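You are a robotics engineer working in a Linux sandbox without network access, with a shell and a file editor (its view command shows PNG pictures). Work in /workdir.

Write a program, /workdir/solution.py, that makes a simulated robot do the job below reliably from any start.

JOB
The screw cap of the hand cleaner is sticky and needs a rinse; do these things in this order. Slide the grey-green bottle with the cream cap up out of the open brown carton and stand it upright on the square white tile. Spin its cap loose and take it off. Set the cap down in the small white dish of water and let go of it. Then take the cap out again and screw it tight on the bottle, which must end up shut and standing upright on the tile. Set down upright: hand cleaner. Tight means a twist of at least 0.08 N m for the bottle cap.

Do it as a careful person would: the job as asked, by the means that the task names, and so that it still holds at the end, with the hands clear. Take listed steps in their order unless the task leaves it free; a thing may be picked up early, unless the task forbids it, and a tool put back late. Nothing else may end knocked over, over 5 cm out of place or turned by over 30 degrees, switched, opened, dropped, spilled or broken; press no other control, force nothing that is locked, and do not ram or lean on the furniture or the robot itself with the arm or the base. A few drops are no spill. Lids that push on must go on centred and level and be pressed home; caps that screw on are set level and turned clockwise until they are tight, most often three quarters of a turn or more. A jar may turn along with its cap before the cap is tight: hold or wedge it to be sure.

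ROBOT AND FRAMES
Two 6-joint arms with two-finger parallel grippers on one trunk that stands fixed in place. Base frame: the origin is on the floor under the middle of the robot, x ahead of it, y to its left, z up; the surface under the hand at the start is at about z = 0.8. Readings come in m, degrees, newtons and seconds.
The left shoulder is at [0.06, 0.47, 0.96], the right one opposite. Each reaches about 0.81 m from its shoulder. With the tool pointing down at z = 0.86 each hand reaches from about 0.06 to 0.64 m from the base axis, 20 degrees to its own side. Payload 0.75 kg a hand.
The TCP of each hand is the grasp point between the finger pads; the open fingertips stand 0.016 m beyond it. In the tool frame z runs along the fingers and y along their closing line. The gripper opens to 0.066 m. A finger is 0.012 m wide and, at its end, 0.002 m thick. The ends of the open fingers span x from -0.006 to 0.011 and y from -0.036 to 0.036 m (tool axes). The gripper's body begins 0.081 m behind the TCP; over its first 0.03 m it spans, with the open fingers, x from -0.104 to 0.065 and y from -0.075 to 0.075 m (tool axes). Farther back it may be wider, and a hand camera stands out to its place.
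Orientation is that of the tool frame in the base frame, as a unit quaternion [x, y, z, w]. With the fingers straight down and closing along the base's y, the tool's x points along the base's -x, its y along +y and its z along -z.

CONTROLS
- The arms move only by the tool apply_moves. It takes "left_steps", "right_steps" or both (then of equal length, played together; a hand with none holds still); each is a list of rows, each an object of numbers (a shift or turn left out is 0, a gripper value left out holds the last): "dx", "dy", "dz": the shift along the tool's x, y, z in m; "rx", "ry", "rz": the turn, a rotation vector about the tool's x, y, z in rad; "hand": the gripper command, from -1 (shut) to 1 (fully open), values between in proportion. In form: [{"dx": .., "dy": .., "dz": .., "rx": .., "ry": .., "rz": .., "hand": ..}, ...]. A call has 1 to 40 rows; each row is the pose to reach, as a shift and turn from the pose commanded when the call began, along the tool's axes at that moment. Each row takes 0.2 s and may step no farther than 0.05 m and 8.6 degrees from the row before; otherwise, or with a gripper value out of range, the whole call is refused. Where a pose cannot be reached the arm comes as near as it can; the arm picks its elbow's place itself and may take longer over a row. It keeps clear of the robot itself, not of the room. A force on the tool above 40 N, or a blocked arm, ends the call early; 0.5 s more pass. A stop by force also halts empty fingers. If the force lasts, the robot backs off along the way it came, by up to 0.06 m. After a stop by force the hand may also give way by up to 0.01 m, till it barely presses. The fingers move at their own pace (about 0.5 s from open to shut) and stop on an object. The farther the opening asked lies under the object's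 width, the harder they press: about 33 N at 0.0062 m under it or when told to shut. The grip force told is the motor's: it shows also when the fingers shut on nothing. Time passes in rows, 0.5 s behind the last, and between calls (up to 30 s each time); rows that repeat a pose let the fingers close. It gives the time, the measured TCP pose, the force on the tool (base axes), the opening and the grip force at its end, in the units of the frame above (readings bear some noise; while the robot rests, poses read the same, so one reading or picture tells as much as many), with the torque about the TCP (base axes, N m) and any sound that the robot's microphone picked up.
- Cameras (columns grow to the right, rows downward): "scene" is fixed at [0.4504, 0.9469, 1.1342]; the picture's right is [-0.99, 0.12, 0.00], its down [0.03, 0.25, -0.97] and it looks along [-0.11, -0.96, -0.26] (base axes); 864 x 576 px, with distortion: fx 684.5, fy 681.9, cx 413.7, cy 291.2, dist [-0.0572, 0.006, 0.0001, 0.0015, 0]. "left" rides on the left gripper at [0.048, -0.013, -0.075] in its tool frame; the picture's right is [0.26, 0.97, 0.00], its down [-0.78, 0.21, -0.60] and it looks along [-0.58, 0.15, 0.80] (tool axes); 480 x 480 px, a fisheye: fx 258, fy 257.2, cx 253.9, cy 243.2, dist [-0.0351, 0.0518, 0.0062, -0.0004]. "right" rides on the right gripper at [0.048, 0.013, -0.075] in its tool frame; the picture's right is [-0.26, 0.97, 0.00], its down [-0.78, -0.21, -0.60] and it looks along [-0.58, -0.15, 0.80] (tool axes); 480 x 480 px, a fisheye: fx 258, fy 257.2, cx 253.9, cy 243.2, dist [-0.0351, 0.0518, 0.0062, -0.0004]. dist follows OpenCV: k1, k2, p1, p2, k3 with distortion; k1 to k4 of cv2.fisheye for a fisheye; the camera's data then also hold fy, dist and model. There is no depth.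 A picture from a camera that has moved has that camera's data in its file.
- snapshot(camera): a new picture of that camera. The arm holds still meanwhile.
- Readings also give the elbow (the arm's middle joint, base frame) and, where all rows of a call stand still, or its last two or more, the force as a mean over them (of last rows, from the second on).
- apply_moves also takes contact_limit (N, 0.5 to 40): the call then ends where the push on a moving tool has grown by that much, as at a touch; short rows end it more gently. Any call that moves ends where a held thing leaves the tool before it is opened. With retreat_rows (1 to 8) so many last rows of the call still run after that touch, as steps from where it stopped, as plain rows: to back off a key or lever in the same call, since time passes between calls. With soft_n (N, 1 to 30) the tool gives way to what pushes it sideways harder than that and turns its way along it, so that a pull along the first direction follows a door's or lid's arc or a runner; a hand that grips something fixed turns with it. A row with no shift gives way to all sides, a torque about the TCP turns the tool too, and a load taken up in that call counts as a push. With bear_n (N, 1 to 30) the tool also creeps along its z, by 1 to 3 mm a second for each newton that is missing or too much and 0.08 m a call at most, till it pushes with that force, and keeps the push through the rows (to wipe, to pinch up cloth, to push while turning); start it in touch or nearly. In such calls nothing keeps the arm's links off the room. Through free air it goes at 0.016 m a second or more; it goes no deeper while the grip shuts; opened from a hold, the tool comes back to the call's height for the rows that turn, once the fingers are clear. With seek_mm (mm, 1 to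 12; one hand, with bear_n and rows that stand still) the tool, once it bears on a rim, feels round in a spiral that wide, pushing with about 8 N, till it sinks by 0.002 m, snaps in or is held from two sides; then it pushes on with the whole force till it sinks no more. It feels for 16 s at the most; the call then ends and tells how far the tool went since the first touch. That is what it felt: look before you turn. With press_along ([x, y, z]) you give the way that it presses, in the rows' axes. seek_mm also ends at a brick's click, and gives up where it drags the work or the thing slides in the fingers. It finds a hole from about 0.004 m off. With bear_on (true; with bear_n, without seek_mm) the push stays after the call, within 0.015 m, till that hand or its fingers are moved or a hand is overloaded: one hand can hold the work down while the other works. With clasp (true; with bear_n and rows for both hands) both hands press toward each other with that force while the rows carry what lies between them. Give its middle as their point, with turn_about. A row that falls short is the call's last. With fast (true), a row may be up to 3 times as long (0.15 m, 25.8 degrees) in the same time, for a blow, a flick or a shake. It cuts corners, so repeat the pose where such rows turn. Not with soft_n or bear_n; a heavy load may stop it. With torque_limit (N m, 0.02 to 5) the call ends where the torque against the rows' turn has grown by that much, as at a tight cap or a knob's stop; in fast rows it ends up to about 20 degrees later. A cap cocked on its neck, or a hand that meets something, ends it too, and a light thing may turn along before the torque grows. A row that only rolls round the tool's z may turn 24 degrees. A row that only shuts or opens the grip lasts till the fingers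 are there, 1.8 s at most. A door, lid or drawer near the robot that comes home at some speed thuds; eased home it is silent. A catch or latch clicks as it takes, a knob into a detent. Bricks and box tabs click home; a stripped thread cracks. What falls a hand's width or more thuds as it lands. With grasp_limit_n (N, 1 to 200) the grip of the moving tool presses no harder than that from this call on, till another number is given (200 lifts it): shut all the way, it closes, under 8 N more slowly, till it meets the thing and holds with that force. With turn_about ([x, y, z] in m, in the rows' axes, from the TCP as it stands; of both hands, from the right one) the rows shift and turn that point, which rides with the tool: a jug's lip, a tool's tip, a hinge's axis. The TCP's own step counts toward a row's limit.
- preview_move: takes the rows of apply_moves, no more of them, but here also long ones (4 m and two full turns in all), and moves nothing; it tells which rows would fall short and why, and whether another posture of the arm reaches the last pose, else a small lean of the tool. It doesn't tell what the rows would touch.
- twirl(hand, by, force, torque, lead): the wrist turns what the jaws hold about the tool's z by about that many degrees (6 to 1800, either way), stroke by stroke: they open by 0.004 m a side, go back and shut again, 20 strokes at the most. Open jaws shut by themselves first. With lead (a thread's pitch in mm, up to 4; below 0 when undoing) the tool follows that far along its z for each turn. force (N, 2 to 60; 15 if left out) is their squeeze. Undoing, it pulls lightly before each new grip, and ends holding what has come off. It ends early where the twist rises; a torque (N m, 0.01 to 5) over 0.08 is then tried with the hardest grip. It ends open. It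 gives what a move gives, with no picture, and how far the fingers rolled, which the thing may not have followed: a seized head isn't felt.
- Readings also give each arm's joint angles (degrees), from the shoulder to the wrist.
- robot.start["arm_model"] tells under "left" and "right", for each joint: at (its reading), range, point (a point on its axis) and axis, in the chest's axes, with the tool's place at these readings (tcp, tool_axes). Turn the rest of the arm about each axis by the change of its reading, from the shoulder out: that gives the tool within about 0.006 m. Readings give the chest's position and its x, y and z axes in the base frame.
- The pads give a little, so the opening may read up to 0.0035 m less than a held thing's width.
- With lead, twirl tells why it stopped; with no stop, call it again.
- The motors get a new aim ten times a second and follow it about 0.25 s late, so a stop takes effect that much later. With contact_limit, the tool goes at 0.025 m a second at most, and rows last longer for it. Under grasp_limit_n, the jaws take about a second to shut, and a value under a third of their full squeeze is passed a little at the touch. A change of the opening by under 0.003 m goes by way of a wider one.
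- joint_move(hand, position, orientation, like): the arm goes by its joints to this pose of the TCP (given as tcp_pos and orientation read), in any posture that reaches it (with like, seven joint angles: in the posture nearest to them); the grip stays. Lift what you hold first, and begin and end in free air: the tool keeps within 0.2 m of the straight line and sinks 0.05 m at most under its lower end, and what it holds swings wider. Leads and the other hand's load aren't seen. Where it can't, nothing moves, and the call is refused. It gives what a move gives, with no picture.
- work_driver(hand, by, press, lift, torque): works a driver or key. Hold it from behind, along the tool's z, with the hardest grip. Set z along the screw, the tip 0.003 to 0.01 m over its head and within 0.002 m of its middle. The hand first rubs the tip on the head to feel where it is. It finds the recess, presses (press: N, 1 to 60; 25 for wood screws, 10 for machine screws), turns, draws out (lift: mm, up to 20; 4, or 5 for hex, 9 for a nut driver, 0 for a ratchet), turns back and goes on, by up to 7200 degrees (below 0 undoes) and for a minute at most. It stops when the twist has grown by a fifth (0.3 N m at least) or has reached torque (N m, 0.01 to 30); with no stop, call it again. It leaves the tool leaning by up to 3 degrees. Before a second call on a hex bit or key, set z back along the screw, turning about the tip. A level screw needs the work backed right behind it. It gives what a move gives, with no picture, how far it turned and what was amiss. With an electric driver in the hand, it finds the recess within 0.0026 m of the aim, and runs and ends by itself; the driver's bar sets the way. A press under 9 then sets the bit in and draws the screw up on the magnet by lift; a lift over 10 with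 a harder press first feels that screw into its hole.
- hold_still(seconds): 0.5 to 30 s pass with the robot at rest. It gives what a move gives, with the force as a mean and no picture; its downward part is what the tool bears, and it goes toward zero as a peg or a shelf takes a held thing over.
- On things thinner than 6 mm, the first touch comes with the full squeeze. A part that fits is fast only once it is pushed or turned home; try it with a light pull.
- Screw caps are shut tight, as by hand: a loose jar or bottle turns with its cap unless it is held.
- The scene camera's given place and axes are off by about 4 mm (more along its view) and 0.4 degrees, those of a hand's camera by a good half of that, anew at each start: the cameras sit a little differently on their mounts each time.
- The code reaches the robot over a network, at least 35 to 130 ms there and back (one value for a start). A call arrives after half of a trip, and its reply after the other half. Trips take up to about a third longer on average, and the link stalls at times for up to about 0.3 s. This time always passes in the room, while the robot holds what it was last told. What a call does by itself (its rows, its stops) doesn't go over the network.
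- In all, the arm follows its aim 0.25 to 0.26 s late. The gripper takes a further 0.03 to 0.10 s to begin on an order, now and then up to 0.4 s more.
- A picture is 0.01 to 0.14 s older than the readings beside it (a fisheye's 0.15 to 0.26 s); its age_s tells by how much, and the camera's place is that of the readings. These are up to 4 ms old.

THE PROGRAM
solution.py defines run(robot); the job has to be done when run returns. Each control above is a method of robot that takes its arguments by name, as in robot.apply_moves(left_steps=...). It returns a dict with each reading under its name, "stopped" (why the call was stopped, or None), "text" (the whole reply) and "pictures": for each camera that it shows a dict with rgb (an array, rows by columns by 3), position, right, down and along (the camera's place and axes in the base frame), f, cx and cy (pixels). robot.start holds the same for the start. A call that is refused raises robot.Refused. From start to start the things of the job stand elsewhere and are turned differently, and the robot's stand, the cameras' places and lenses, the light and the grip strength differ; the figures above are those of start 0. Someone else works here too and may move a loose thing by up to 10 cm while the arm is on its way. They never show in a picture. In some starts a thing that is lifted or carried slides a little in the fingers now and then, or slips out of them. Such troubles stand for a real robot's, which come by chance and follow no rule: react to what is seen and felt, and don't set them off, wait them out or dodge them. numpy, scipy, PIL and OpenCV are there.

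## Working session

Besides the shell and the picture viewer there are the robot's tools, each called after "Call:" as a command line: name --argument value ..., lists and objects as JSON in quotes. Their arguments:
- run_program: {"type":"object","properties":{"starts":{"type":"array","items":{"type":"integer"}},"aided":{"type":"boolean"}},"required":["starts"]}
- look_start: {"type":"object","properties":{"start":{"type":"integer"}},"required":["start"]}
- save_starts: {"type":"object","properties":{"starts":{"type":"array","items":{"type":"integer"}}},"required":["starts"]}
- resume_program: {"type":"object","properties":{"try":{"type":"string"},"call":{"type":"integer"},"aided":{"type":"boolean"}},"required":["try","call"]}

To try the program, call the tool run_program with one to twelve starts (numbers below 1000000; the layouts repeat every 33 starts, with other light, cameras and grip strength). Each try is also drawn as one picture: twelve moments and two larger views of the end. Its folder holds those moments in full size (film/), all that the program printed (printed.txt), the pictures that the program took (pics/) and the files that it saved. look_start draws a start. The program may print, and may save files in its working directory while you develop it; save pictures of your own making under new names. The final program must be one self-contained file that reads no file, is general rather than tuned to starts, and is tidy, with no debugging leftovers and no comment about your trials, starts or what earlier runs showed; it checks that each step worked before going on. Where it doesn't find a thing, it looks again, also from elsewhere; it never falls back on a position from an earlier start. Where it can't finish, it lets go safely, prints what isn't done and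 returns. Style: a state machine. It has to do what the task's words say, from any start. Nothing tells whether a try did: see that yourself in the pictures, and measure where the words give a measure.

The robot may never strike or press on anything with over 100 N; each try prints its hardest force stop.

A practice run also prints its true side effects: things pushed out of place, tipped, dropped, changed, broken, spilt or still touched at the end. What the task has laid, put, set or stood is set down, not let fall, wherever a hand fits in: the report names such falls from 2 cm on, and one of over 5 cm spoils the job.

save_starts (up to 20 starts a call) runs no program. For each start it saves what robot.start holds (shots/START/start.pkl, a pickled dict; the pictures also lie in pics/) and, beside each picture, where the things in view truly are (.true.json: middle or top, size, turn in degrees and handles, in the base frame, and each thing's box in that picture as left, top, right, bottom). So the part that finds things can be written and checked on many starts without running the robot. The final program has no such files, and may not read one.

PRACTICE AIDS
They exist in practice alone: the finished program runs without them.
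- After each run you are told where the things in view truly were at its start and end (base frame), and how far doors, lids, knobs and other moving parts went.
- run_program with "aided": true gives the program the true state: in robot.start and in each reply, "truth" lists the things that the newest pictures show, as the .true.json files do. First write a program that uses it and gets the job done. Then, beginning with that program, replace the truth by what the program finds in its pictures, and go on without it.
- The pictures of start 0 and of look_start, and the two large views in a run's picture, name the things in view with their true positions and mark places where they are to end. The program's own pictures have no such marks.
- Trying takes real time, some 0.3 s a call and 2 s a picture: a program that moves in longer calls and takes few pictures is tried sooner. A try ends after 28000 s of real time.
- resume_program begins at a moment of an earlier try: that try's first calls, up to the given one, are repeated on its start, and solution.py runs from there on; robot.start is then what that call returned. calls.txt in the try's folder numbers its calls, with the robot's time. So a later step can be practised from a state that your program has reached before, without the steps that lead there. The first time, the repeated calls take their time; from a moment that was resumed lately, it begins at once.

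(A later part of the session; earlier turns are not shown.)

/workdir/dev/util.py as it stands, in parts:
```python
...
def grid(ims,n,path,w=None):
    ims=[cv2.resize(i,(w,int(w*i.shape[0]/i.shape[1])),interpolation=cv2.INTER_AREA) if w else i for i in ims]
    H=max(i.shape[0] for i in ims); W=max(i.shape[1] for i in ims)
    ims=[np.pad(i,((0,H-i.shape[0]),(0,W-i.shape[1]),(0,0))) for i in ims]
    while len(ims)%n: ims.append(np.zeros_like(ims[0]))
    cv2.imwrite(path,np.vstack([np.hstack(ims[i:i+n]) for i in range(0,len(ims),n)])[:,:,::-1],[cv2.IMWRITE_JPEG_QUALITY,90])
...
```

```bash
cd /workdir; cat dev/e7.py; cat dev/util.py; cat dev/v3.py
```

```text
GRIPPER = np.array([[x, y, z] for xs, ys, zs in (((-0.027, 0, 0.027), (-0.05, 0.05), (-0.05,)), ((-0.02, 0.02), (-0.075, -0.05, -0.025, 0.025, 0.05, 0.075), (-0.07, -0.095)),
    ((0.04, 0.063), (-0.025, 0.0), (-0.07, -0.092)), ((-0.06, -0.08, -0.1, -0.122), (-0.025, 0.025), (-0.09, -0.13))) for x in xs for y in ys for z in zs])

def run(robot):
    k = Link(robot); L, R = Arm(k, 'left'), Arm(k, 'right'); W = {}
    NAMES = dict(bottle='hand cleaner bottle', cap='bottle cap', tile='baking tile', dish='mixing dish', carton='open carton')
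    def update(rep):
        for n, full in NAMES.items():
            t = thing(rep, full)
            if t:
                if n in ('tile', 'dish', 'carton') and n in W and np.linalg.norm(np.array(t['centre']) - W[n]['centre']) > 0.004: say('!!MOVED', n, W[n]['centre'], t['centre'])
                W[n] = t
        for t in rep['truth']:
            if t['name'] == 'mixing dish' and 'top' in t and 'dish' not in W: W['dish'] = dict(centre=t['top'])
    P = lambda n: np.array(W[n]['centre'])
    def look(tag, cam='left'):
        k.snap(cam, tag); update(k.shot); f = lambda t: (t['centre'], t['yaw'], t['tilt'])
        say(f'   [{len(k.log)-1}] {tag}: bottle', f(W['bottle']), 'cap', f(W['cap']), 'cap-tcp', np.round(L.rot.T @ (P('cap') - L.pos) * 1000).astype(int), 'w', L.read('width'))
    def stroke(F, way, push, first=False):
        cap = P('cap'); G = spin(-32 * way) @ F; p = cap - 0.0105 * G[:, 2]
        if not first: L.settle(p, G, tries=3, swing=8, grip=0.15); look('regrasp')
        L.anchor(); p0, G = L.pos, L.rot; c = p0 + 0.0105 * G[:, 2]
        at = lambda a: (c + spin(a * way) @ (p0 - c), spin(a * way) @ G)
        L.play([(*at(0), 0, push, -1)] * 3 + [(*at(0), f, push, -1) for f in (0.25, 0.5, 0.75, 1, 1)] + [(*at(a), 1, push, -1) for a in list(range(8, 65, 8)) + [64] * 3]); L.show('turned'); tz = L.read('ft_torque')[2]
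        L.play([(*at(64), f, push, -1) for f in (0.66, 0.33, 0)] + [(*at(64), 0, push, 0.15)] * 3); look('stroke'); return tz
    try:
        update(robot.start)
        p = np.array([0.28, -0.42, 1.08]); R.travel(p, R.frame(p, 10), step=0.03)
        p = np.array([0.36, 0.18, 1.1]); L.travel(p, tool_axes(-20, 0)); look('survey'); look('survey', 'scene'); look('survey', 'right')
        corner = P('carton')[:2] + [0.07, 0.445]
        for back, rise in ((0.12, 0.03), (0.05, 0), (0.005, 0)):
            F = L.frame(P('cap'), 68); p = P('cap') - back * F[:, 2] + rise * UP; L.settle(p, F, tries=2 if back > 0.01 else 4); look('approach')
        L.grip(-1); L.show('shut'); look('shut'); p0 = L.pos
        for dz in (0.025, 0.10): L.move(p0 + dz * UP, F, step=0.015); L.show('up'); look('up')
        if P('bottle')[2] < 0.93: say('!!LOST bottle'); look('lost', 'scene'); return
        for dz in (0.10, 0.025, 0.008, -0.002):
            spot = P('tile').copy(); d = spot[:2] - L.shoulder[:2]; n = np.linalg.norm(d); spot[:2] -= d / n * np.clip(n - 0.55, 0, 0.03)
            F = L.frame(spot, 68); goal = np.r_[spot[:2] - 0.005 * F[:2, 2], p0[2] + 0.002]
            L.move(goal + dz * UP, F, step=0.015); L.show('down', goal); look('down')
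        L.grip(1); look('open'); L.move(L.pos - 0.06 * F[:, 2] + 0.02 * UP, F); look('back'); look('back', 'scene')
        if W['bottle']['tilt'] > 5: say('!!LOST bottle'); return
        lean = next(a for a in range(0, 40) if L.stretch(P('cap') + 0.035 * UP, spin(32) @ L.frame(P('cap'), a)) < REACH)
        for dz in (0.06, 0.025):
            F = L.frame(P('cap'), lean); L.settle(P('cap') + dz * UP - 0.0105 * F[:, 2], F, tries=2); look('above')
        say('lean', lean)
        for i in range(7): stroke(F, 1, 20 if i == 0 else 5)
        L.settle(P('cap') - 0.0105 * F[:, 2], F, swing=8); look('regrasp'); L.grip(-1); look('shut'); p0 = L.pos
        L.move(p0 + 0.025 * UP, F, step=0.01); look('capup')
        if P('bottle')[2] > 0.88 or P('cap')[2] < 0.95: say('!!CAP not off'); return
        def dish_frame():
            best = []
            for h in range(-165, 166, 5):
                G = tool_axes(L.azimuth(P('dish')) + h, lean); p = P('dish') + 0.01 * UP; D = corner - (GRIPPER @ G.T + p)[:, :2]
                gap = (np.linalg.norm(np.maximum(D, 0), axis=1) + np.minimum(D.max(1), 0)).min()
                best.append((min(gap, 0.03) - 0.00003 * abs(h) - max(0, L.stretch(p + 0.06 * UP, G) - REACH), gap, h, G))
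            return max(best, key=lambda b: b[0])
        _, gap, h, G = dish_frame(); say('dish gap', gap, h)
        d = P('dish')[:2] - L.shoulder[:2]; stand = P('dish')[:2] - 0.08 * d / np.linalg.norm(d)
        L.travel(np.r_[stand, 0.975], G); look('todish'); L.move(np.r_[stand, 0.90], G); look('todish')
        for z in (0.87, 0.83, 0.8125):
            _, gap, h, G = dish_frame(); p = np.r_[P('dish')[:2], z] - 0.0105 * G[:, 2]; L.settle(p, G, tries=2); L.show('dip', p); look('dip')
        L.grip(0.15); look('open'); L.move(L.pos + 0.05 * UP, G); look('clear'); look('clear', 'scene')
        if W['cap']['tilt'] > 5 or P('cap')[2] > 0.815: say('!!CAP odd'); return
        for dz in (0.02, 0.001):
            p = P('cap') + dz * UP - 0.0105 * G[:, 2]; L.settle(p, G); look('retrieve')
        L.grip(-1); look('shut'); L.move(L.pos + 0.05 * UP, G, step=0.015); look('up')
        L.move(np.r_[stand, 0.985], G); look('up')
        if P('cap')[2] < 0.9: say('!!LOST cap'); look('lost', 'scene'); return
        F = L.frame(P('bottle'), lean); G = spin(32) @ F
        L.travel(np.r_[P('bottle')[:2], 0.97] - 0.0105 * G[:, 2], G); look('toneck')
        for z in (0.966, 0.956, 0.95):
            p = L.pos + np.r_[P('bottle')[:2], z] - P('cap'); L.settle(p, G, tol=0.0007); look('toneck')
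        L.move(L.pos + (0.942 - P('cap')[2]) * UP, G, step=0.004); look('seat')
        for i in range(8): stroke(F, -1, 6 if i < 5 else 14, first=i == 0)
        L.grip(1); L.move(L.pos + 0.04 * UP, F); look('end'); look('end', 'scene')
    finally:
        k.save()
import pickle,glob,json,numpy as np,cv2
from scipy.spatial.transform import Rotation as Rot
def project(pic,P):
    P=np.asarray(P,float); A=np.array([pic['right'],pic['down'],pic['along']]); c=(P-pic['position'])@A.T
    x,y,z=c[...,0],c[...,1],c[...,2]; k=pic['dist']
    if pic['model']=='fisheye':
        r=np.hypot(x,y); t=np.arctan2(r,z); t2=t*t; td=t*(1+t2*(k[0]+t2*(k[1]+t2*(k[2]+t2*k[3])))); s=td/np.maximum(r,1e-9); u,v=x*s,y*s
    else:
        a,b=x/z,y/z; r2=a*a+b*b; g=1+r2*(k[0]+r2*(k[1]+r2*k[4])); u=a*g+2*k[2]*a*b+k[3]*(r2+2*a*a); v=b*g+k[2]*(r2+2*b*b)+2*k[3]*a*b
    return np.stack([u*pic['f']+pic['cx'],v*pic['fy']+pic['cy']],-1)
def tile_outline(t,n=20,z=0.806):
    a=np.radians(t['yaw']); R=np.array([[np.cos(a),-np.sin(a)],[np.sin(a),np.cos(a)]]); s=np.linspace(-1,1,n); o=np.ones(n)
    q=np.vstack([np.c_[s,-o],np.c_[o,s],np.c_[-s,o],np.c_[-o,-s]])*0.075
    return np.c_[q@R.T+t['centre'][:2],np.full(len(q),z)]
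def circle(c,r,z,n=40):
    a=np.linspace(0,2*np.pi,n); return np.c_[c[0]+r*np.cos(a),c[1]+r*np.sin(a),np.full(n,z)]
def dots(im,uv,col=(255,0,0),s=1):
    for u,v in uv:
        if np.isfinite(u) and abs(u)<5e3 and abs(v)<5e3: cv2.circle(im,(int(round((u+.5)*s-.5)),int(round((v+.5)*s-.5))),1,col,-1)
def grid(ims,n,path,w=None):
    ims=[cv2.resize(i,(w,int(w*i.shape[0]/i.shape[1])),interpolation=cv2.INTER_AREA) if w else i for i in ims]
    H=max(i.shape[0] for i in ims); W=max(i.shape[1] for i in ims)
    ims=[np.pad(i,((0,H-i.shape[0]),(0,W-i.shape[1]),(0,0))) for i in ims]
    while len(ims)%n: ims.append(np.zeros_like(ims[0]))
    cv2.imwrite(path,np.vstack([np.hstack(ims[i:i+n]) for i in range(0,len(ims),n)])[:,:,::-1],[cv2.IMWRITE_JPEG_QUALITY,90])
def thing(rep,name):
    for t in rep['truth']:
        if t['name']==name and 'centre' in t: return t
def lastrun(k=1): return sorted(glob.glob('/workdir/runs/*'))[-k]
from util import *; import sys
L=pickle.load(open(sys.argv[1]+'/log.pkl','rb')); ims=[]
for i in map(int,sys.argv[2:]):
    for c,p in L[i][1]['pictures'].items():
        im=p['rgb'].copy(); cv2.putText(im,str(i),(5,25),0,0.8,(0,255,255),2); ims.append(im if c!='scene' else cv2.resize(im,(480,320)))
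grid(ims,4,'/workdir/v/a.jpg')
```

```bash
cd /workdir; cat > dev/v4.py <<'E'
from util import *
import sys
ims=[]
for s in map(int,sys.argv[2:]):
    im=cv2.imread(f'/workdir/shots/{s}/pics/000_{sys.argv[1]}.png')[:,:,::-1].copy(); cv2.putText(im,str(s),(5,25),0,0.8,(0,255,255),2); ims.append(im)
grid(ims,3,'/workdir/v/a.jpg',640 if sys.argv[1]=='scene' else 480)
E
cd dev; python v4.py scene 0 1 2 3 4 5 6 7 8; ls ../runs/013_start30/pics | head -100 | tr '\n' ' '; cat ../runs/013_start30/out.txt | cut -c1-220
```

```text
000_left.json 000_left.png 000_right.json 000_right.png 000_scene.json 000_scene.png 003_left.json 003_left.png 004_scene.json 004_scene.png 005_right.json 005_right.png 008_left.json 008_left.png 012_left.json 012_left.png 018_left.json 018_left.png 020_left.json 020_left.png 022_left.json 022_left.png 025_left.json 025_left.png 027_left.json 027_left.png 030_left.json 030_left.png 032_left.json 032_left.png 034_left.json 034_left.png 036_left.json 036_left.png 039_left.json 039_left.png 040_scene.json 040_scene.png 043_left.json 043_left.png 047_left.json 047_left.png 052_left.json 052_left.png 056_left.json 056_left.png 060_left.json 060_left.png 064_left.json 064_left.png 068_left.json 068_left.png 072_left.json 072_left.png 075_left.json 075_left.png 079_left.json 079_left.png 084_left.json 084_left.png 088_left.json 088_left.png 093_left.json 093_left.png 097_left.json 097_left.png 102_left.json 102_left.png 106_left.json 106_left.png 111_left.json 111_left.png 114_left.json 114_left.png 116_left.json 116_left.png !!MOVED dish [0.553, 0.417, 0.804] [0.553, 0.417, 0.813]
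   [3] survey: bottle ([0.545, -0.062, 0.869], 66.0, 0) cap ([0.545, -0.062, 0.936], 66.0, 0) cap-tcp [-256 -166  157] w 0.0659
   [4] survey: bottle ([0.545, -0.062, 0.869], 66.0, 0) cap ([0.545, -0.062, 0.936], 66.0, 0) cap-tcp [-256 -166  157] w 0.0659
   [5] survey: bottle ([0.545, -0.062, 0.869], 66.0, 0) cap ([0.545, -0.062, 0.936], 66.0, 0) cap-tcp [-256 -166  157] w 0.0659
   [8] approach: bottle ([0.545, -0.062, 0.869], 66.0, 0) cap ([0.545, -0.062, 0.936], 66.0, 0) cap-tcp [ 27   1 130] w 0.0659
   [11] approach: bottle ([0.545, -0.062, 0.869], 66.0, 0) cap ([0.545, -0.062, 0.936], 66.0, 0) cap-tcp [-4  1 49] w 0.0659
   [16] approach: bottle ([0.545, -0.062, 0.869], 66.0, 0) cap ([0.545, -0.062, 0.936], 66.0, 0) cap-tcp [-2  1  6] w 0.0659
[17] t=20.2 shut p=[0.544, -0.0576, 0.9413] F=[-6  6  3] Tz=0.02 w=0.0223 g=33.0 
   [18] shut: bottle ([0.538, -0.066, 0.869], 65.0, 0) cap ([0.538, -0.066, 0.936], 65.0, 0) cap-tcp [  4 -10   4] w 0.0223
[19] t=21.6 up p=[0.5398, -0.057, 0.9483] F=[  3  -4 -12] Tz=0.03 w=0.0223 g=33.1 
   [20] up: bottle ([0.534, -0.063, 0.876], 64.0, 2) cap ([0.535, -0.065, 0.943], 64.0, 2) cap-tcp [ 4 -9  5] w 0.0223
[21] t=23.9 up p=[0.543, -0.0584, 1.0406] F=[  2  -3 -12] Tz=-0.01 w=0.0223 g=32.3 
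   [22] up: bottle ([0.541, -0.064, 0.968], 64.0, 1) cap ([0.539, -0.065, 1.035], 64.0, 1) cap-tcp [ 4 -7  4] w 0.0223
[23] t=26.3 down p=[0.4981, 0.0356, 1.05] err [ 44.6 -93.4 106.7] F=[ 13 -17  -4] Tz=0.08 w=0.0223 g=32.6 
   [24] down: bottle ([0.496, 0.028, 0.977], 67.0, 2) cap ([0.494, 0.028, 1.044], 67.0, 2) cap-tcp [ 5 -8  4] w 0.0223
[25] t=29.2 down p=[0.4527, 0.1282, 0.9744] err [-0.8 -0.8 31.1] F=[ 14 -11 -10] Tz=-0.07 w=0.0223 g=33.3 
   [26] down: bottle ([0.45, 0.118, 0.902], 70.0, 2) cap ([0.448, 0.119, 0.969], 70.0, 2) cap-tcp [  4 -10   4] w 0.0223
[27] t=30.6 down p=[0.454, 0.1305, 0.9599] err [ 0.5  1.5 16.6] F=[-2 -1  3] Tz=0.07 w=0.0223 g=32.6 
   [28] down: bottle ([0.452, 0.12, 0.887], 70.0, 2) cap ([0.449, 0.121, 0.954], 70.0, 2) cap-tcp [  5 -10   4] w 0.0223
[29] t=32.0 down p=[0.4548, 0.1315, 0.9444] err [1.3 2.5 1.1] F=[-3  4  6] Tz=-0.03 w=0.0223 g=33.3 
   [30] down: bottle ([0.451, 0.122, 0.871], 70.0, 1) cap ([0.45, 0.121, 0.938], 70.0, 1) cap-tcp [  5 -11   5] w 0.0223
   [32] open: bottle ([0.452, 0.121, 0.871], 70.0, 0) cap ([0.452, 0.121, 0.938], 70.0, 0) cap-tcp [  3 -10   6] w 0.0659
   [34] back: bottle ([0.452, 0.121, 0.871], 70.0, 0) cap ([0.452, 0.121, 0.938], 70.0, 0) cap-tcp [24 -8 73] w 0.0659
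   [35] back: bottle ([0.452, 0.121, 0.871], 70.0, 0) cap ([0.452, 0.121, 0.938], 70.0, 0) cap-tcp [24 -8 73] w 0.0659
   [38] above: bottle ([0.452, 0.121, 0.871], 70.0, 0) cap ([0.452, 0.121, 0.938], 70.0, 0) cap-tcp [ 2  1 74] w 0.0659
   [41] above: bottle ([0.452, 0.121, 0.871], 70.0, 0) cap ([0.452, 0.121, 0.938], 70.0, 0) cap-tcp [-1  0 36] w 0.0659
lean 0
   [45] regrasp: bottle ([0.452, 0.121, 0.871], 70.0, 0) cap ([0.452, 0.121, 0.938], 70.0, 0) cap-tcp [0 1 9] w 0.0382
[46] t=51.6 turned p=[0.4466, 0.1178, 0.9448] F=[-2  1 -1] Tz=0.08 w=0.0238 g=33.3 stops so far: 1, the hardest at 40 N | stopped in row 16 (left hand): the force on the tool passed its limit at 40 N (the readings are fr
   [48] stroke: bottle ([0.449, 0.114, 0.871], 113.0, 0) cap ([0.449, 0.114, 0.938], 114.0, 0) cap-tcp [ 1  2 29] w 0.0378
   [52] regrasp: bottle ([0.449, 0.114, 0.871], 113.0, 0) cap ([0.449, 0.114, 0.938], 114.0, 0) cap-tcp [0 0 9] w 0.0378
[53] t=63.1 turned p=[0.4478, 0.1148, 0.9454] F=[-13  11   6] Tz=-0.19 w=0.0238 g=32.7 stops so far: 1, the hardest at 40 N
   [55] stroke: bottle ([0.45, 0.116, 0.871], 178.0, 0) cap ([0.45, 0.116, 0.938], 180.0, 0) cap-tcp [-1  2  7] w 0.0385
   [58] regrasp: bottle ([0.45, 0.116, 0.871], 178.0, 0) cap ([0.45, 0.116, 0.938], 180.0, 0) cap-tcp [ 0 -1 11] w 0.0385
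[59] t=73.5 turned p=[0.4492, 0.1168, 0.9478] F=[-15  14   4] Tz=-0.12 w=0.0234 g=33.0 stops so far: 1, the hardest at 40 N
   [61] stroke: bottle ([0.451, 0.118, 0.871], -118.0, 0) cap ([0.451, 0.118, 0.938], -116.0, 0) cap-tcp [-1  2 11] w 0.0382
   [64] regrasp: bottle ([0.451, 0.118, 0.871], -118.0, 0) cap ([0.451, 0.118, 0.938], -116.0, 0) cap-tcp [ 1  0 11] w 0.0382
[65] t=84.0 turned p=[0.4504, 0.1179, 0.9478] F=[-4  3 10] Tz=-0.17 w=0.0238 g=33.3 stops so far: 1, the hardest at 40 N
   [67] stroke: bottle ([0.452, 0.119, 0.871], -57.0, 0) cap ([0.452, 0.119, 0.938], -54.0, 0) cap-tcp [-2  0  8] w 0.0378
   [71] regrasp: bottle ([0.452, 0.119, 0.871], -57.0, 0) cap ([0.452, 0.119, 0.938], -54.0, 0) cap-tcp [-1  0  8] w 0.0378
[72] t=95.8 turned p=[0.4498, 0.1205, 0.9454] F=[-9  7  8] Tz=-0.05 w=0.023 g=33.1 stops so far: 1, the hardest at 40 N
   [74] stroke: bottle ([0.452, 0.121, 0.871], -33.0, 0) cap ([0.452, 0.121, 0.938], 8.0, 0) cap-tcp [-2  1  8] w 0.0382
   [78] regrasp: bottle ([0.452, 0.121, 0.871], -33.0, 0) cap ([0.452, 0.121, 0.938], 8.0, 0) cap-tcp [ 0 -1 10] w 0.0382
[79] t=107.8 turned p=[0.4518, 0.1203, 0.9475] F=[ 0  1 12] Tz=-0.05 w=0.0238 g=32.8 stops so far: 1, the hardest at 40 N
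   [81] stroke: bottle ([0.453, 0.122, 0.871], -33.0, 0) cap ([0.453, 0.122, 0.939], 69.0, 0) cap-tcp [-1  2 10] w 0.0374
   [85] regrasp: bottle ([0.453, 0.122, 0.871], -33.0, 0) cap ([0.453, 0.122, 0.939], 69.0, 0) cap-tcp [-1  0  8] w 0.0374
[86] t=119.6 turned p=[0.449, 0.1224, 0.946] F=[-14  11   6] Tz=-0.02 w=0.0234 g=33.1 stops so far: 1, the hardest at 40 N
   [88] stroke: bottle ([0.452, 0.123, 0.871], -32.0, 0) cap ([0.452, 0.123, 0.939], 133.0, 0) cap-tcp [-2  1  7] w 0.0385
   [93] regrasp: bottle ([0.452, 0.123, 0.871], -32.0, 0) cap ([0.452, 0.123, 0.939], 133.0, 0) cap-tcp [-2  0  8] w 0.0385
   [95] shut: bottle ([0.452, 0.123, 0.871], -33.0, 1) cap ([0.453, 0.123, 0.94], 132.0, 1) cap-tcp [-3  2  7] w 0.0238
   [97] capup: bottle ([0.452, 0.123, 0.891], -33.0, 1) cap ([0.452, 0.124, 0.96], 132.0, 1) cap-tcp [-3  2  7] w 0.0238
!!CAP not off
```

View /workdir/v/a.jpg

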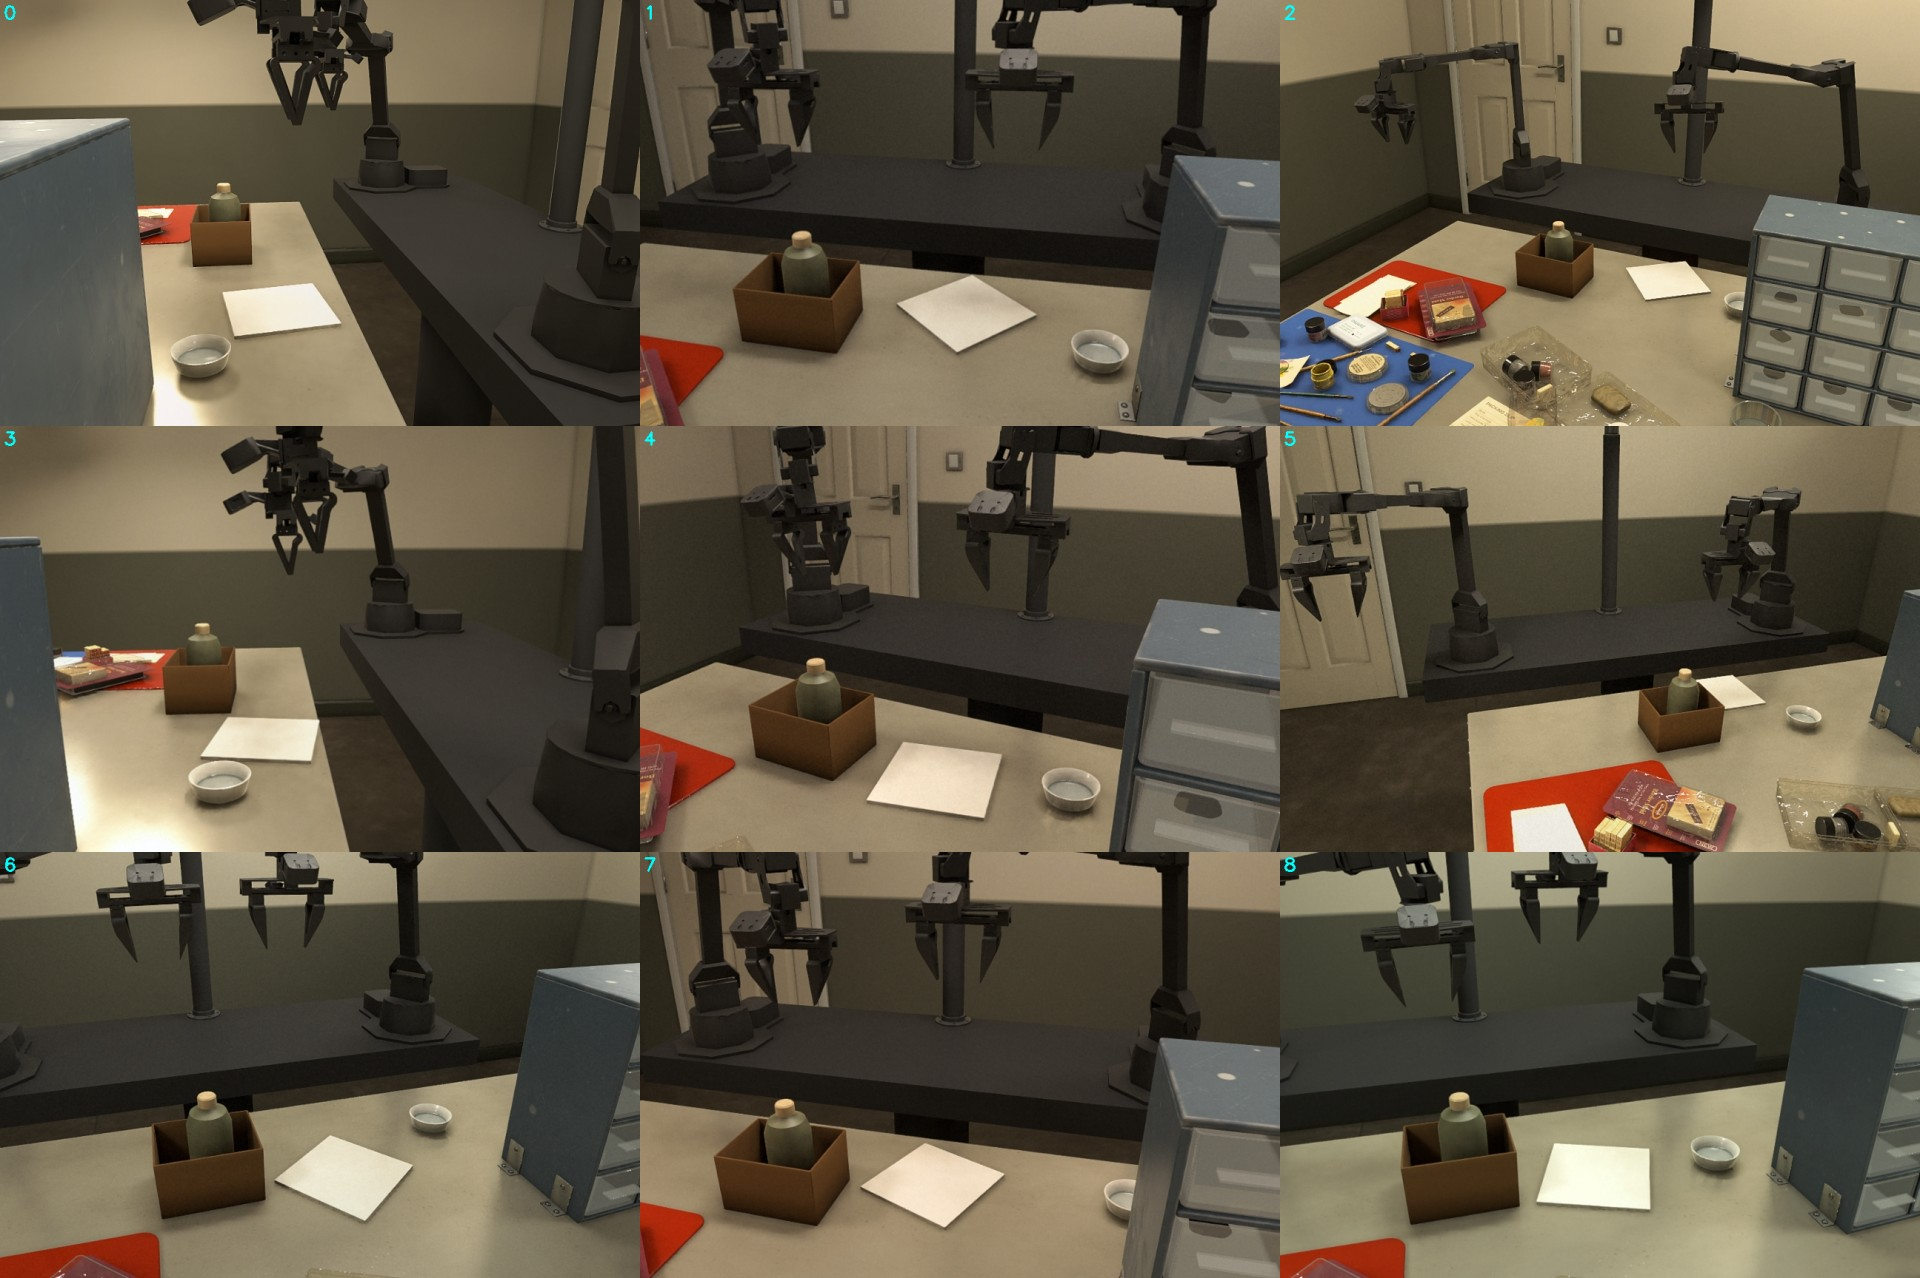

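```bash
cd /workdir/dev; cat > v5.py <<'E'
from util import *
import sys
ims=[]
for s in sys.argv[2:]:
    f=glob.glob(f'/workdir/runs/{sys.argv[1]}/pics/{int(s):03d}_*.png')[0]
    im=cv2.imread(f)[:,:,::-1].copy(); cv2.putText(im,str(s),(5,25),0,0.8,(0,255,255),2); ims.append(im if im.shape[0]==480 else cv2.resize(im,(480,320)))
grid(ims,4,'/workdir/v/a.jpg')
E
python v5.py 013_start30 3 8 12 18 25 30 34 36 39 43 47 116
```

```text
(no output)
```

View /workdir/v/a.jpg

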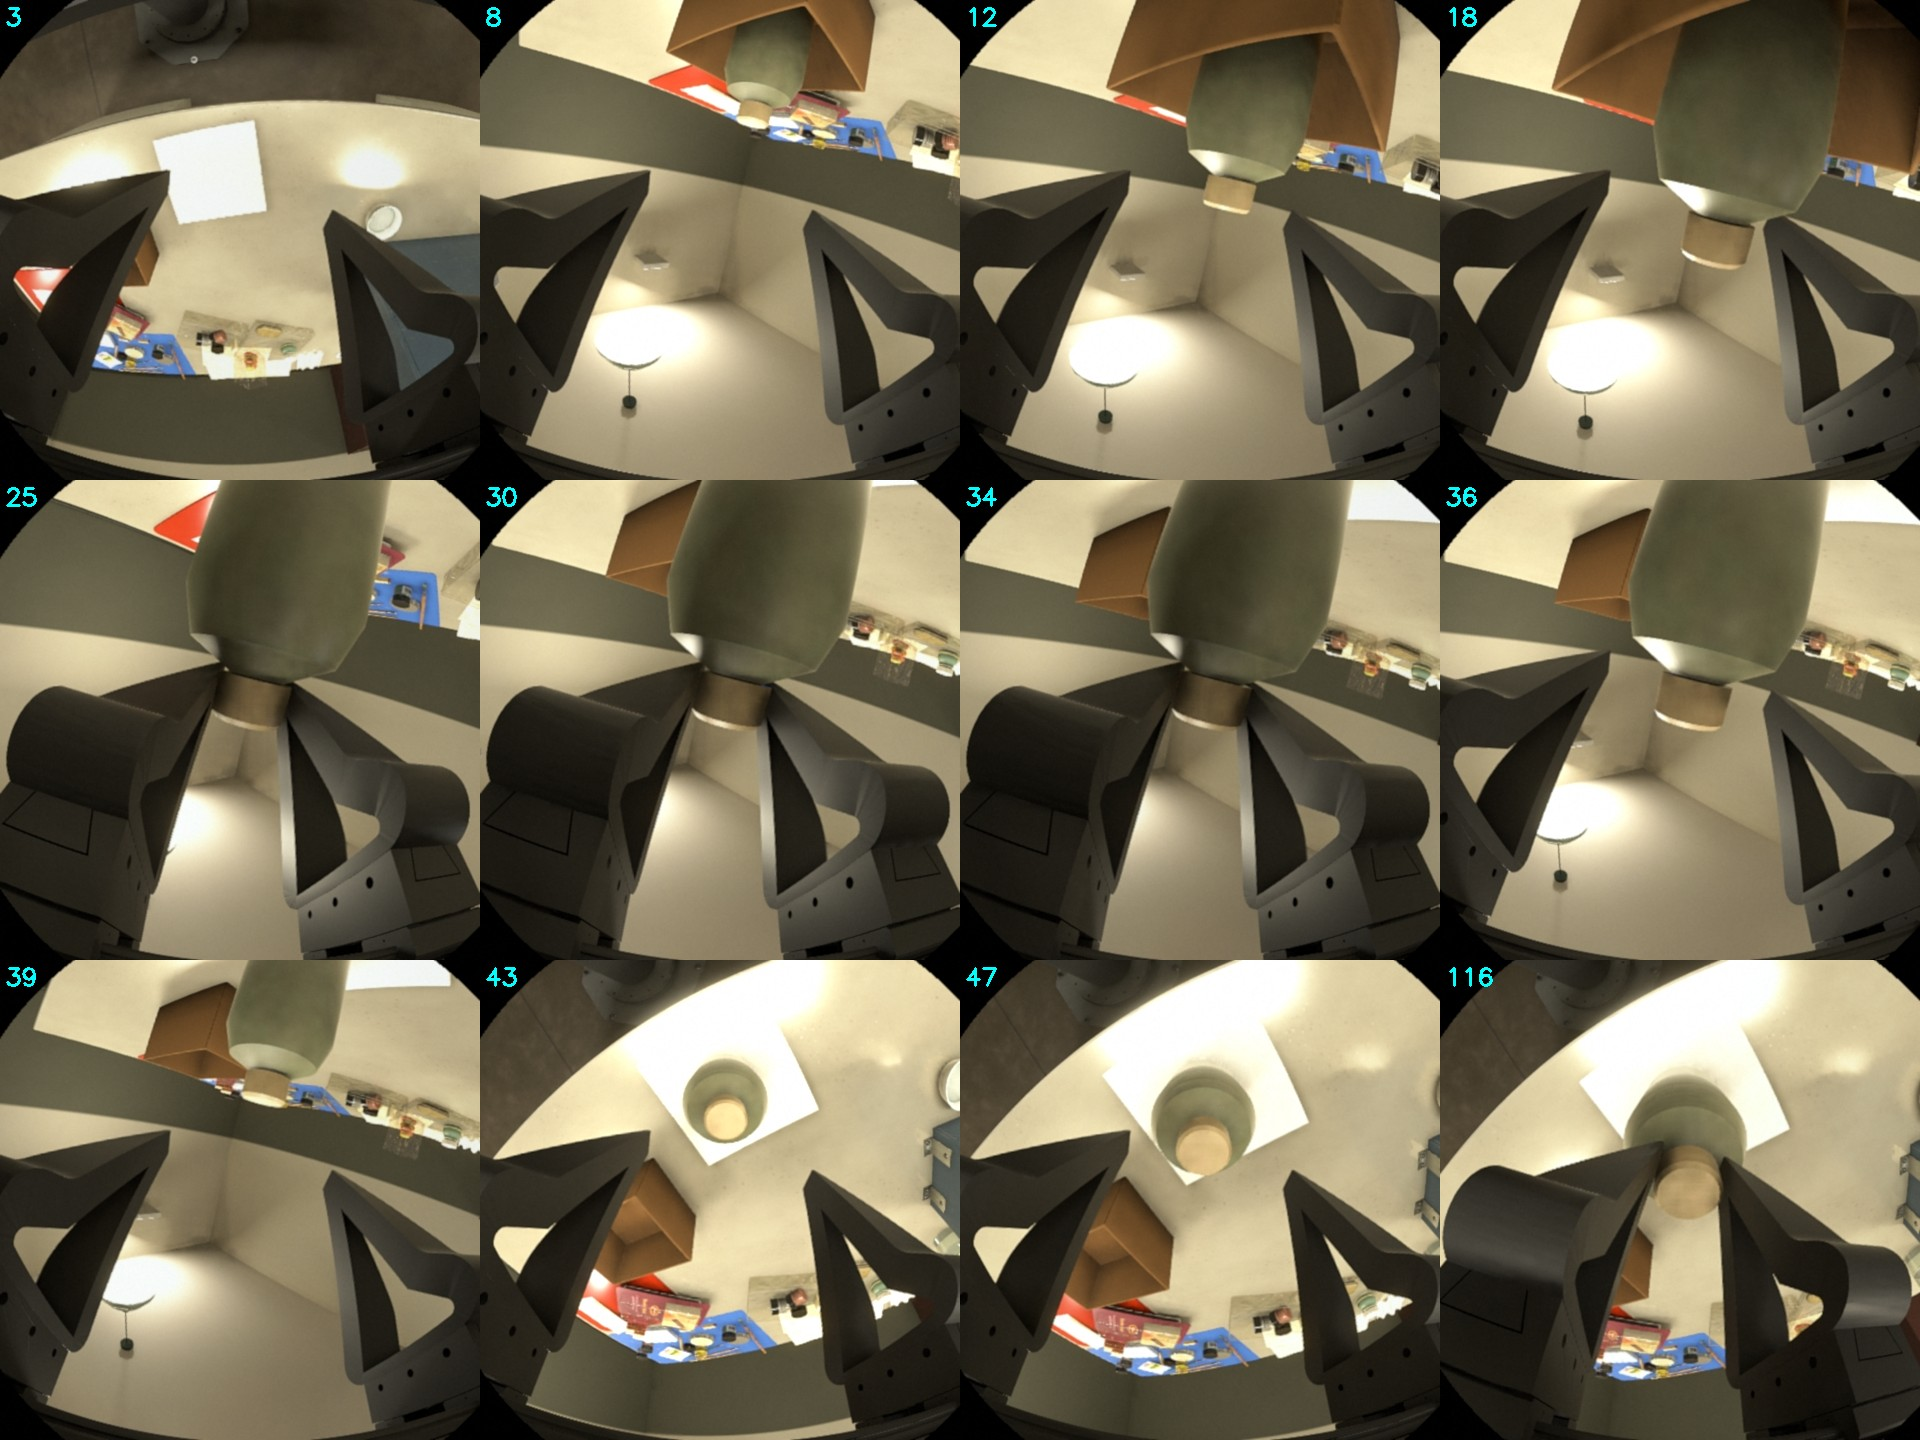

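```bash
cd /workdir/dev; cat ../runs/009_start1/out.txt | grep -E "^ +\[" | cut -c1-110 | awk 'NR%2==0' | head -60; ls ../runs/009_start1/pics | grep png | tr '\n' ' '; cat ../shots/1/pics/000_left.true.json | head -c 2500
```

```text
   [9] cap: bottle ([0.418, 0.096, 0.871], 72.0, 0) cap ([0.418, 0.096, 0.939], 136.0, 0)
   [25] cap: bottle ([0.415, 0.1, 0.871], 77.0, 0) cap ([0.415, 0.1, 0.94], -96.0, 0)
   [41] cap: bottle ([0.413, 0.101, 0.871], 79.0, 0) cap ([0.413, 0.101, 0.941], 33.0, 0)
   [57] cap: bottle ([0.409, 0.102, 0.871], 78.0, 0) cap ([0.409, 0.102, 0.941], 157.0, 0)
   [72] cap: bottle ([0.409, 0.103, 0.871], 79.0, 0) cap ([0.409, 0.102, 0.941], -75.0, 0)
   [86] cap: bottle ([0.409, 0.102, 0.871], 79.0, 0) cap ([0.408, 0.102, 0.941], 52.0, 0)
   [102] cap: bottle ([0.409, 0.102, 0.871], 79.0, 0) cap ([0.409, 0.103, 0.941], 180.0, 0)
059_left.png 060_left.png 070_left.png 080_left.png 090_left.png 100_left.png 110_left.png 120_left.png 129_left.png 138_left.png 147_left.png 154_left.png 164_left.png 173_left.png 182_left.png {"time_s": 0.0, "things": [{"name": "hand cleaner bottle", "centre": [0.495, -0.112, 0.869], "size": [0.062, 0.062, 0.13], "yaw": 66.0, "tilt": 0, "foot_top_z": [0.804, 0.934]}, {"name": "baking tile", "top": [0.421, 0.102, 0.805], "size": [0.14, 0.14], "yaw": -132.0}, {"name": "bottle cap", "centre": [0.495, -0.112, 0.936], "size": [0.025, 0.025, 0.015], "yaw": 66.0, "tilt": 0, "foot_top_z": [0.928, 0.943]}, {"name": "mixing dish", "top": [0.507, 0.289, 0.804], "size": [0.04, 0.04], "yaw": -39.0}, {"name": "open carton", "centre": [0.5, -0.12, 0.842], "size": [0.14, 0.11, 0.085], "yaw": 90.0, "tilt": 0, "foot_top_z": [0.8, 0.885], "box": [-1, 149, 96, 266]}, {"name": "baking tile", "centre": [0.421, 0.102, 0.803], "size": [0.15,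 0.15, 0.006], "yaw": -132.0, "tilt": 0, "foot_top_z": [0.8, 0.806], "box": [116, 103, 265, 243]}, {"name": "mixing dish", "centre": [0.507, 0.289, 0.813], "size": [0.072, 0.07, 0.027], "yaw": -39.0, "tilt": 0, "foot_top_z": [0.8, 0.827], "box": [274, 246, 320, 285]}, {"name": "top left small parts cabinet drawer", "centre": [0.65, 0.38, 1.048], "handles": [[0.733, 0.38, 1.063]], "moves": "slides", "axis": [1.0, 0.0, 0.0], "now": 0.0, "shut_open": [0.0, 0.125]}, {"name": "second left small parts cabinet drawer", "centre": [0.65, 0.38, 0.975], "handles": [[0.733, 0.38, 0.99]], "moves": "slides", "axis": [1.0, 0.0, 0.0], "now": 0.0, "shut_open": [0.0, 0.125]}, {"name": "marbled clay charm", "centre": [0.649, 0.38, 0.96], "size": [0.026, 0.034, 0.005], "yaw": 180.0, "tilt": 0, "foot_top_z": [0.958, 0.963]}, {"name": "third left small parts cabinet drawer", "centre": [0.65, 0.38, 0.902], "handles": [[0.733, 0.38, 0.917]], "moves": "slides", "axis": [1.0, 0.0, 0.0], "now": 0.0, "shut_open": [0.0, 0.125]}, {"name": "clay mould pack", "centre": [0.724, -0.242, 0.824], "size": [0.112, 0.19, 0.041], "yaw": -43.0, "tilt": 0, "foot_top_z": [0.804, 0.845], "box": [45, 275, 61, 302]}, {"name": "marbled clay charm", "centre": [0.649, 0.38, 0.887], "size": [0.027, 0.034, 0.005], "yaw": 140.0, "tilt": 0, "foot_top_z": [0.885, 0.89]}, {"name": "melamine board", "centre": [0.692, -0.363, 0.802], "size": [0.335, 0.235, 0.004], "yaw": 89.0, "tilt": 0, "foot_top_z": [0.8, 0.804], "box": [-54, 182, 53, 282]}]}
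```

```bash
cd /workdir/dev; ls ../runs/007_start1/pics | grep png | tr '\n' ' '; grep -E "^ +\[" ../runs/007_start1/out.txt | cut -c1-100 | tail -32
```

```text
000_left.png 000_right.png 000_scene.png 005_left.png 007_left.png 014_left.png 016_left.png 017_scene.png 019_left.png 021_left.png 022_scene.png 024_left.png 025_scene.png 027_left.png 029_left.png 031_left.png 034_left.png 036_left.png 038_left.png 040_left.png 041_scene.png 045_left.png 050_left.png 055_left.png 057_left.png 058_scene.png 061_left.png    [4] far: bottle ([0.495, -0.112, 0.869], 66.0, 0) cap ([0.495, -0.112, 0.936], 66.0, 0)
   [6] near: bottle ([0.495, -0.112, 0.869], 66.0, 0) cap ([0.495, -0.112, 0.936], 66.0, 0)
   [12] at: bottle ([0.495, -0.112, 0.869], 66.0, 0) cap ([0.495, -0.112, 0.936], 66.0, 0)
   [14] shut: bottle ([0.493, -0.114, 0.869], 66.0, 1) cap ([0.493, -0.113, 0.936], 66.0, 1)
   [15] shut: bottle ([0.493, -0.114, 0.869], 66.0, 1) cap ([0.493, -0.113, 0.936], 66.0, 1)
   [17] up: bottle ([0.491, -0.111, 0.873], 66.0, 2) cap ([0.493, -0.112, 0.94], 66.0, 2)
   [19] up: bottle ([0.495, -0.112, 0.97], 66.0, 1) cap ([0.495, -0.112, 1.037], 66.0, 0)
   [20] up: bottle ([0.495, -0.112, 0.97], 66.0, 1) cap ([0.496, -0.112, 1.037], 66.0, 0)
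   [22] over: bottle ([0.419, 0.099, 0.977], 73.0, 2) cap ([0.419, 0.102, 1.044], 73.0, 2)
   [23] over: bottle ([0.419, 0.099, 0.977], 73.0, 2) cap ([0.419, 0.102, 1.044], 73.0, 2)
   [25] down: bottle ([0.422, 0.097, 0.9], 72.0, 3) cap ([0.422, 0.1, 0.967], 72.0, 3)
   [27] down: bottle ([0.421, 0.097, 0.877], 72.0, 3) cap ([0.421, 0.1, 0.944], 72.0, 3)
   [29] down: bottle ([0.42, 0.097, 0.872], 71.0, 2) cap ([0.421, 0.1, 0.939], 71.0, 2)
   [31] down: bottle ([0.42, 0.097, 0.872], 72.0, 3) cap ([0.422, 0.1, 0.939], 72.0, 3)
   [33] down: bottle ([0.421, 0.096, 0.872], 72.0, 2) cap ([0.423, 0.098, 0.939], 71.0, 2)
   [35] open: bottle ([0.419, 0.095, 0.871], 71.0, 0) cap ([0.419, 0.095, 0.938], 71.0, 0)
   [37] back: bottle ([0.419, 0.095, 0.871], 71.0, 0) cap ([0.419, 0.095, 0.938], 71.0, 0)
   [38] back: bottle ([0.419, 0.095, 0.871], 71.0, 0) cap ([0.419, 0.095, 0.938], 71.0, 0)
   [42] above: bottle ([0.419, 0.095, 0.871], 71.0, 0) cap ([0.419, 0.095, 0.938], 71.0, 0)
   [46] above: bottle ([0.419, 0.095, 0.871], 71.0, 0) cap ([0.419, 0.095, 0.938], 71.0, 0)
   [50] above: bottle ([0.419, 0.095, 0.871], 71.0, 0) cap ([0.419, 0.095, 0.938], 71.0, 0)
   [52] shut: bottle ([0.419, 0.094, 0.871], 71.0, 0) cap ([0.419, 0.094, 0.938], 71.0, 0)
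   [53] shut: bottle ([0.419, 0.094, 0.871], 71.0, 0) cap ([0.419, 0.094, 0.938], 71.0, 0)
   [55] tw: bottle ([0.418, 0.094, 0.871], 161.0, 0) cap ([0.418, 0.094, 0.938], 161.0, 0)
```

```bash
cd /workdir/dev; cat > v6.py <<'E'
from util import *
import sys
# args: run:idx[:x0,y0,size]
ims=[]
for a in sys.argv[1:]:
    p=a.split(':'); f=glob.glob(f'/workdir/runs/{p[0]}*/pics/{int(p[1]):03d}_*.png')[0]
    x,y,s=map(int,p[2].split(',')) if len(p)>2 else (130,40,240)
    im=cv2.resize(cv2.imread(f)[y:y+s,x:x+s,::-1],(480,480),interpolation=cv2.INTER_CUBIC).copy(); cv2.putText(im,p[1],(5,25),0,0.8,(0,255,255),2); ims.append(im)
grid(ims,4,'/workdir/v/a.jpg')
E
for r in 010 011; do ls ../runs/${r}_start1/pics | grep png | tr '\n' ' '; echo; grep -E "^ +\[" ../runs/${r}_start1/out.txt | cut -c1-22 | tr -s ' \n' ' '; echo; done
```

```text
131_left.png 136_left.png 138_left.png 141_left.png 145_left.png 148_left.png 149_scene.png 152_left.png 155_left.png 159_left.png 162_left.png 164_left.png 166_left.png 170_left.png 171_scene.png 177_left.png 179_left.png 182_left.png 185_left.png 
 [1] cap: bottle ([0 [5] at: bottle ([0. [7] shut: bottle ([ [10] up: bottle ([0 [13] up: bottle ([0 [16] up: bottle ([0 [17] up: bottle ([0 [20] dish: bottle ( [23] dish: bottle ( [26] dish: bottle ( [29] dish: bottle ( [31] dish: bottle ( [33] open: bottle ( [36] clear: bottle [37] clear: bottle [43] at: bottle ([0 [45] shut: bottle ( [47] up: bottle ([0 [50] over: bottle ( 
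187_left.png 188_left.png 192_left.png 194_left.png 196_left.png 201_left.png 203_left.png 205_left.png 207_left.png 210_left.png 212_left.png 216_left.png 218_left.png 223_left.png 230_left.png 237_left.png 245_left.png 253_left.png 261_left.png 268_left.png 276_left.png 284_left.png 292_left.png 
 [1] cap: bottle ([0 [2] cap: bottle ([0 [6] above [0.005, 0 [8] down: bottle ([ [10] cap: bottle ([ [14] above [0.003, [16] down: bottle ( [18] cap: bottle ([ [20] above [0, -0.0 [22] down: bottle ( [24] cap: bottle ([ [28] above [0, 0.00 [30] down: bottle ( [34] cap: bottle ([ [40] cap: bottle ([ [47] cap: bottle ([ [54] cap: bottle ([ [61] cap: bottle ([ [68] cap: bottle ([ [75] cap: bottle ([ [82] cap: bottle ([ [89] cap: bottle ([ [96] cap: bottle ([ 
```

```bash
cd /workdir/dev; python v6.py 010:131 010:136 010:141 010:145 010:152 010:159 010:162 010:166 010:170 010:177 010:185 011:192
```

```text
(no output)
```

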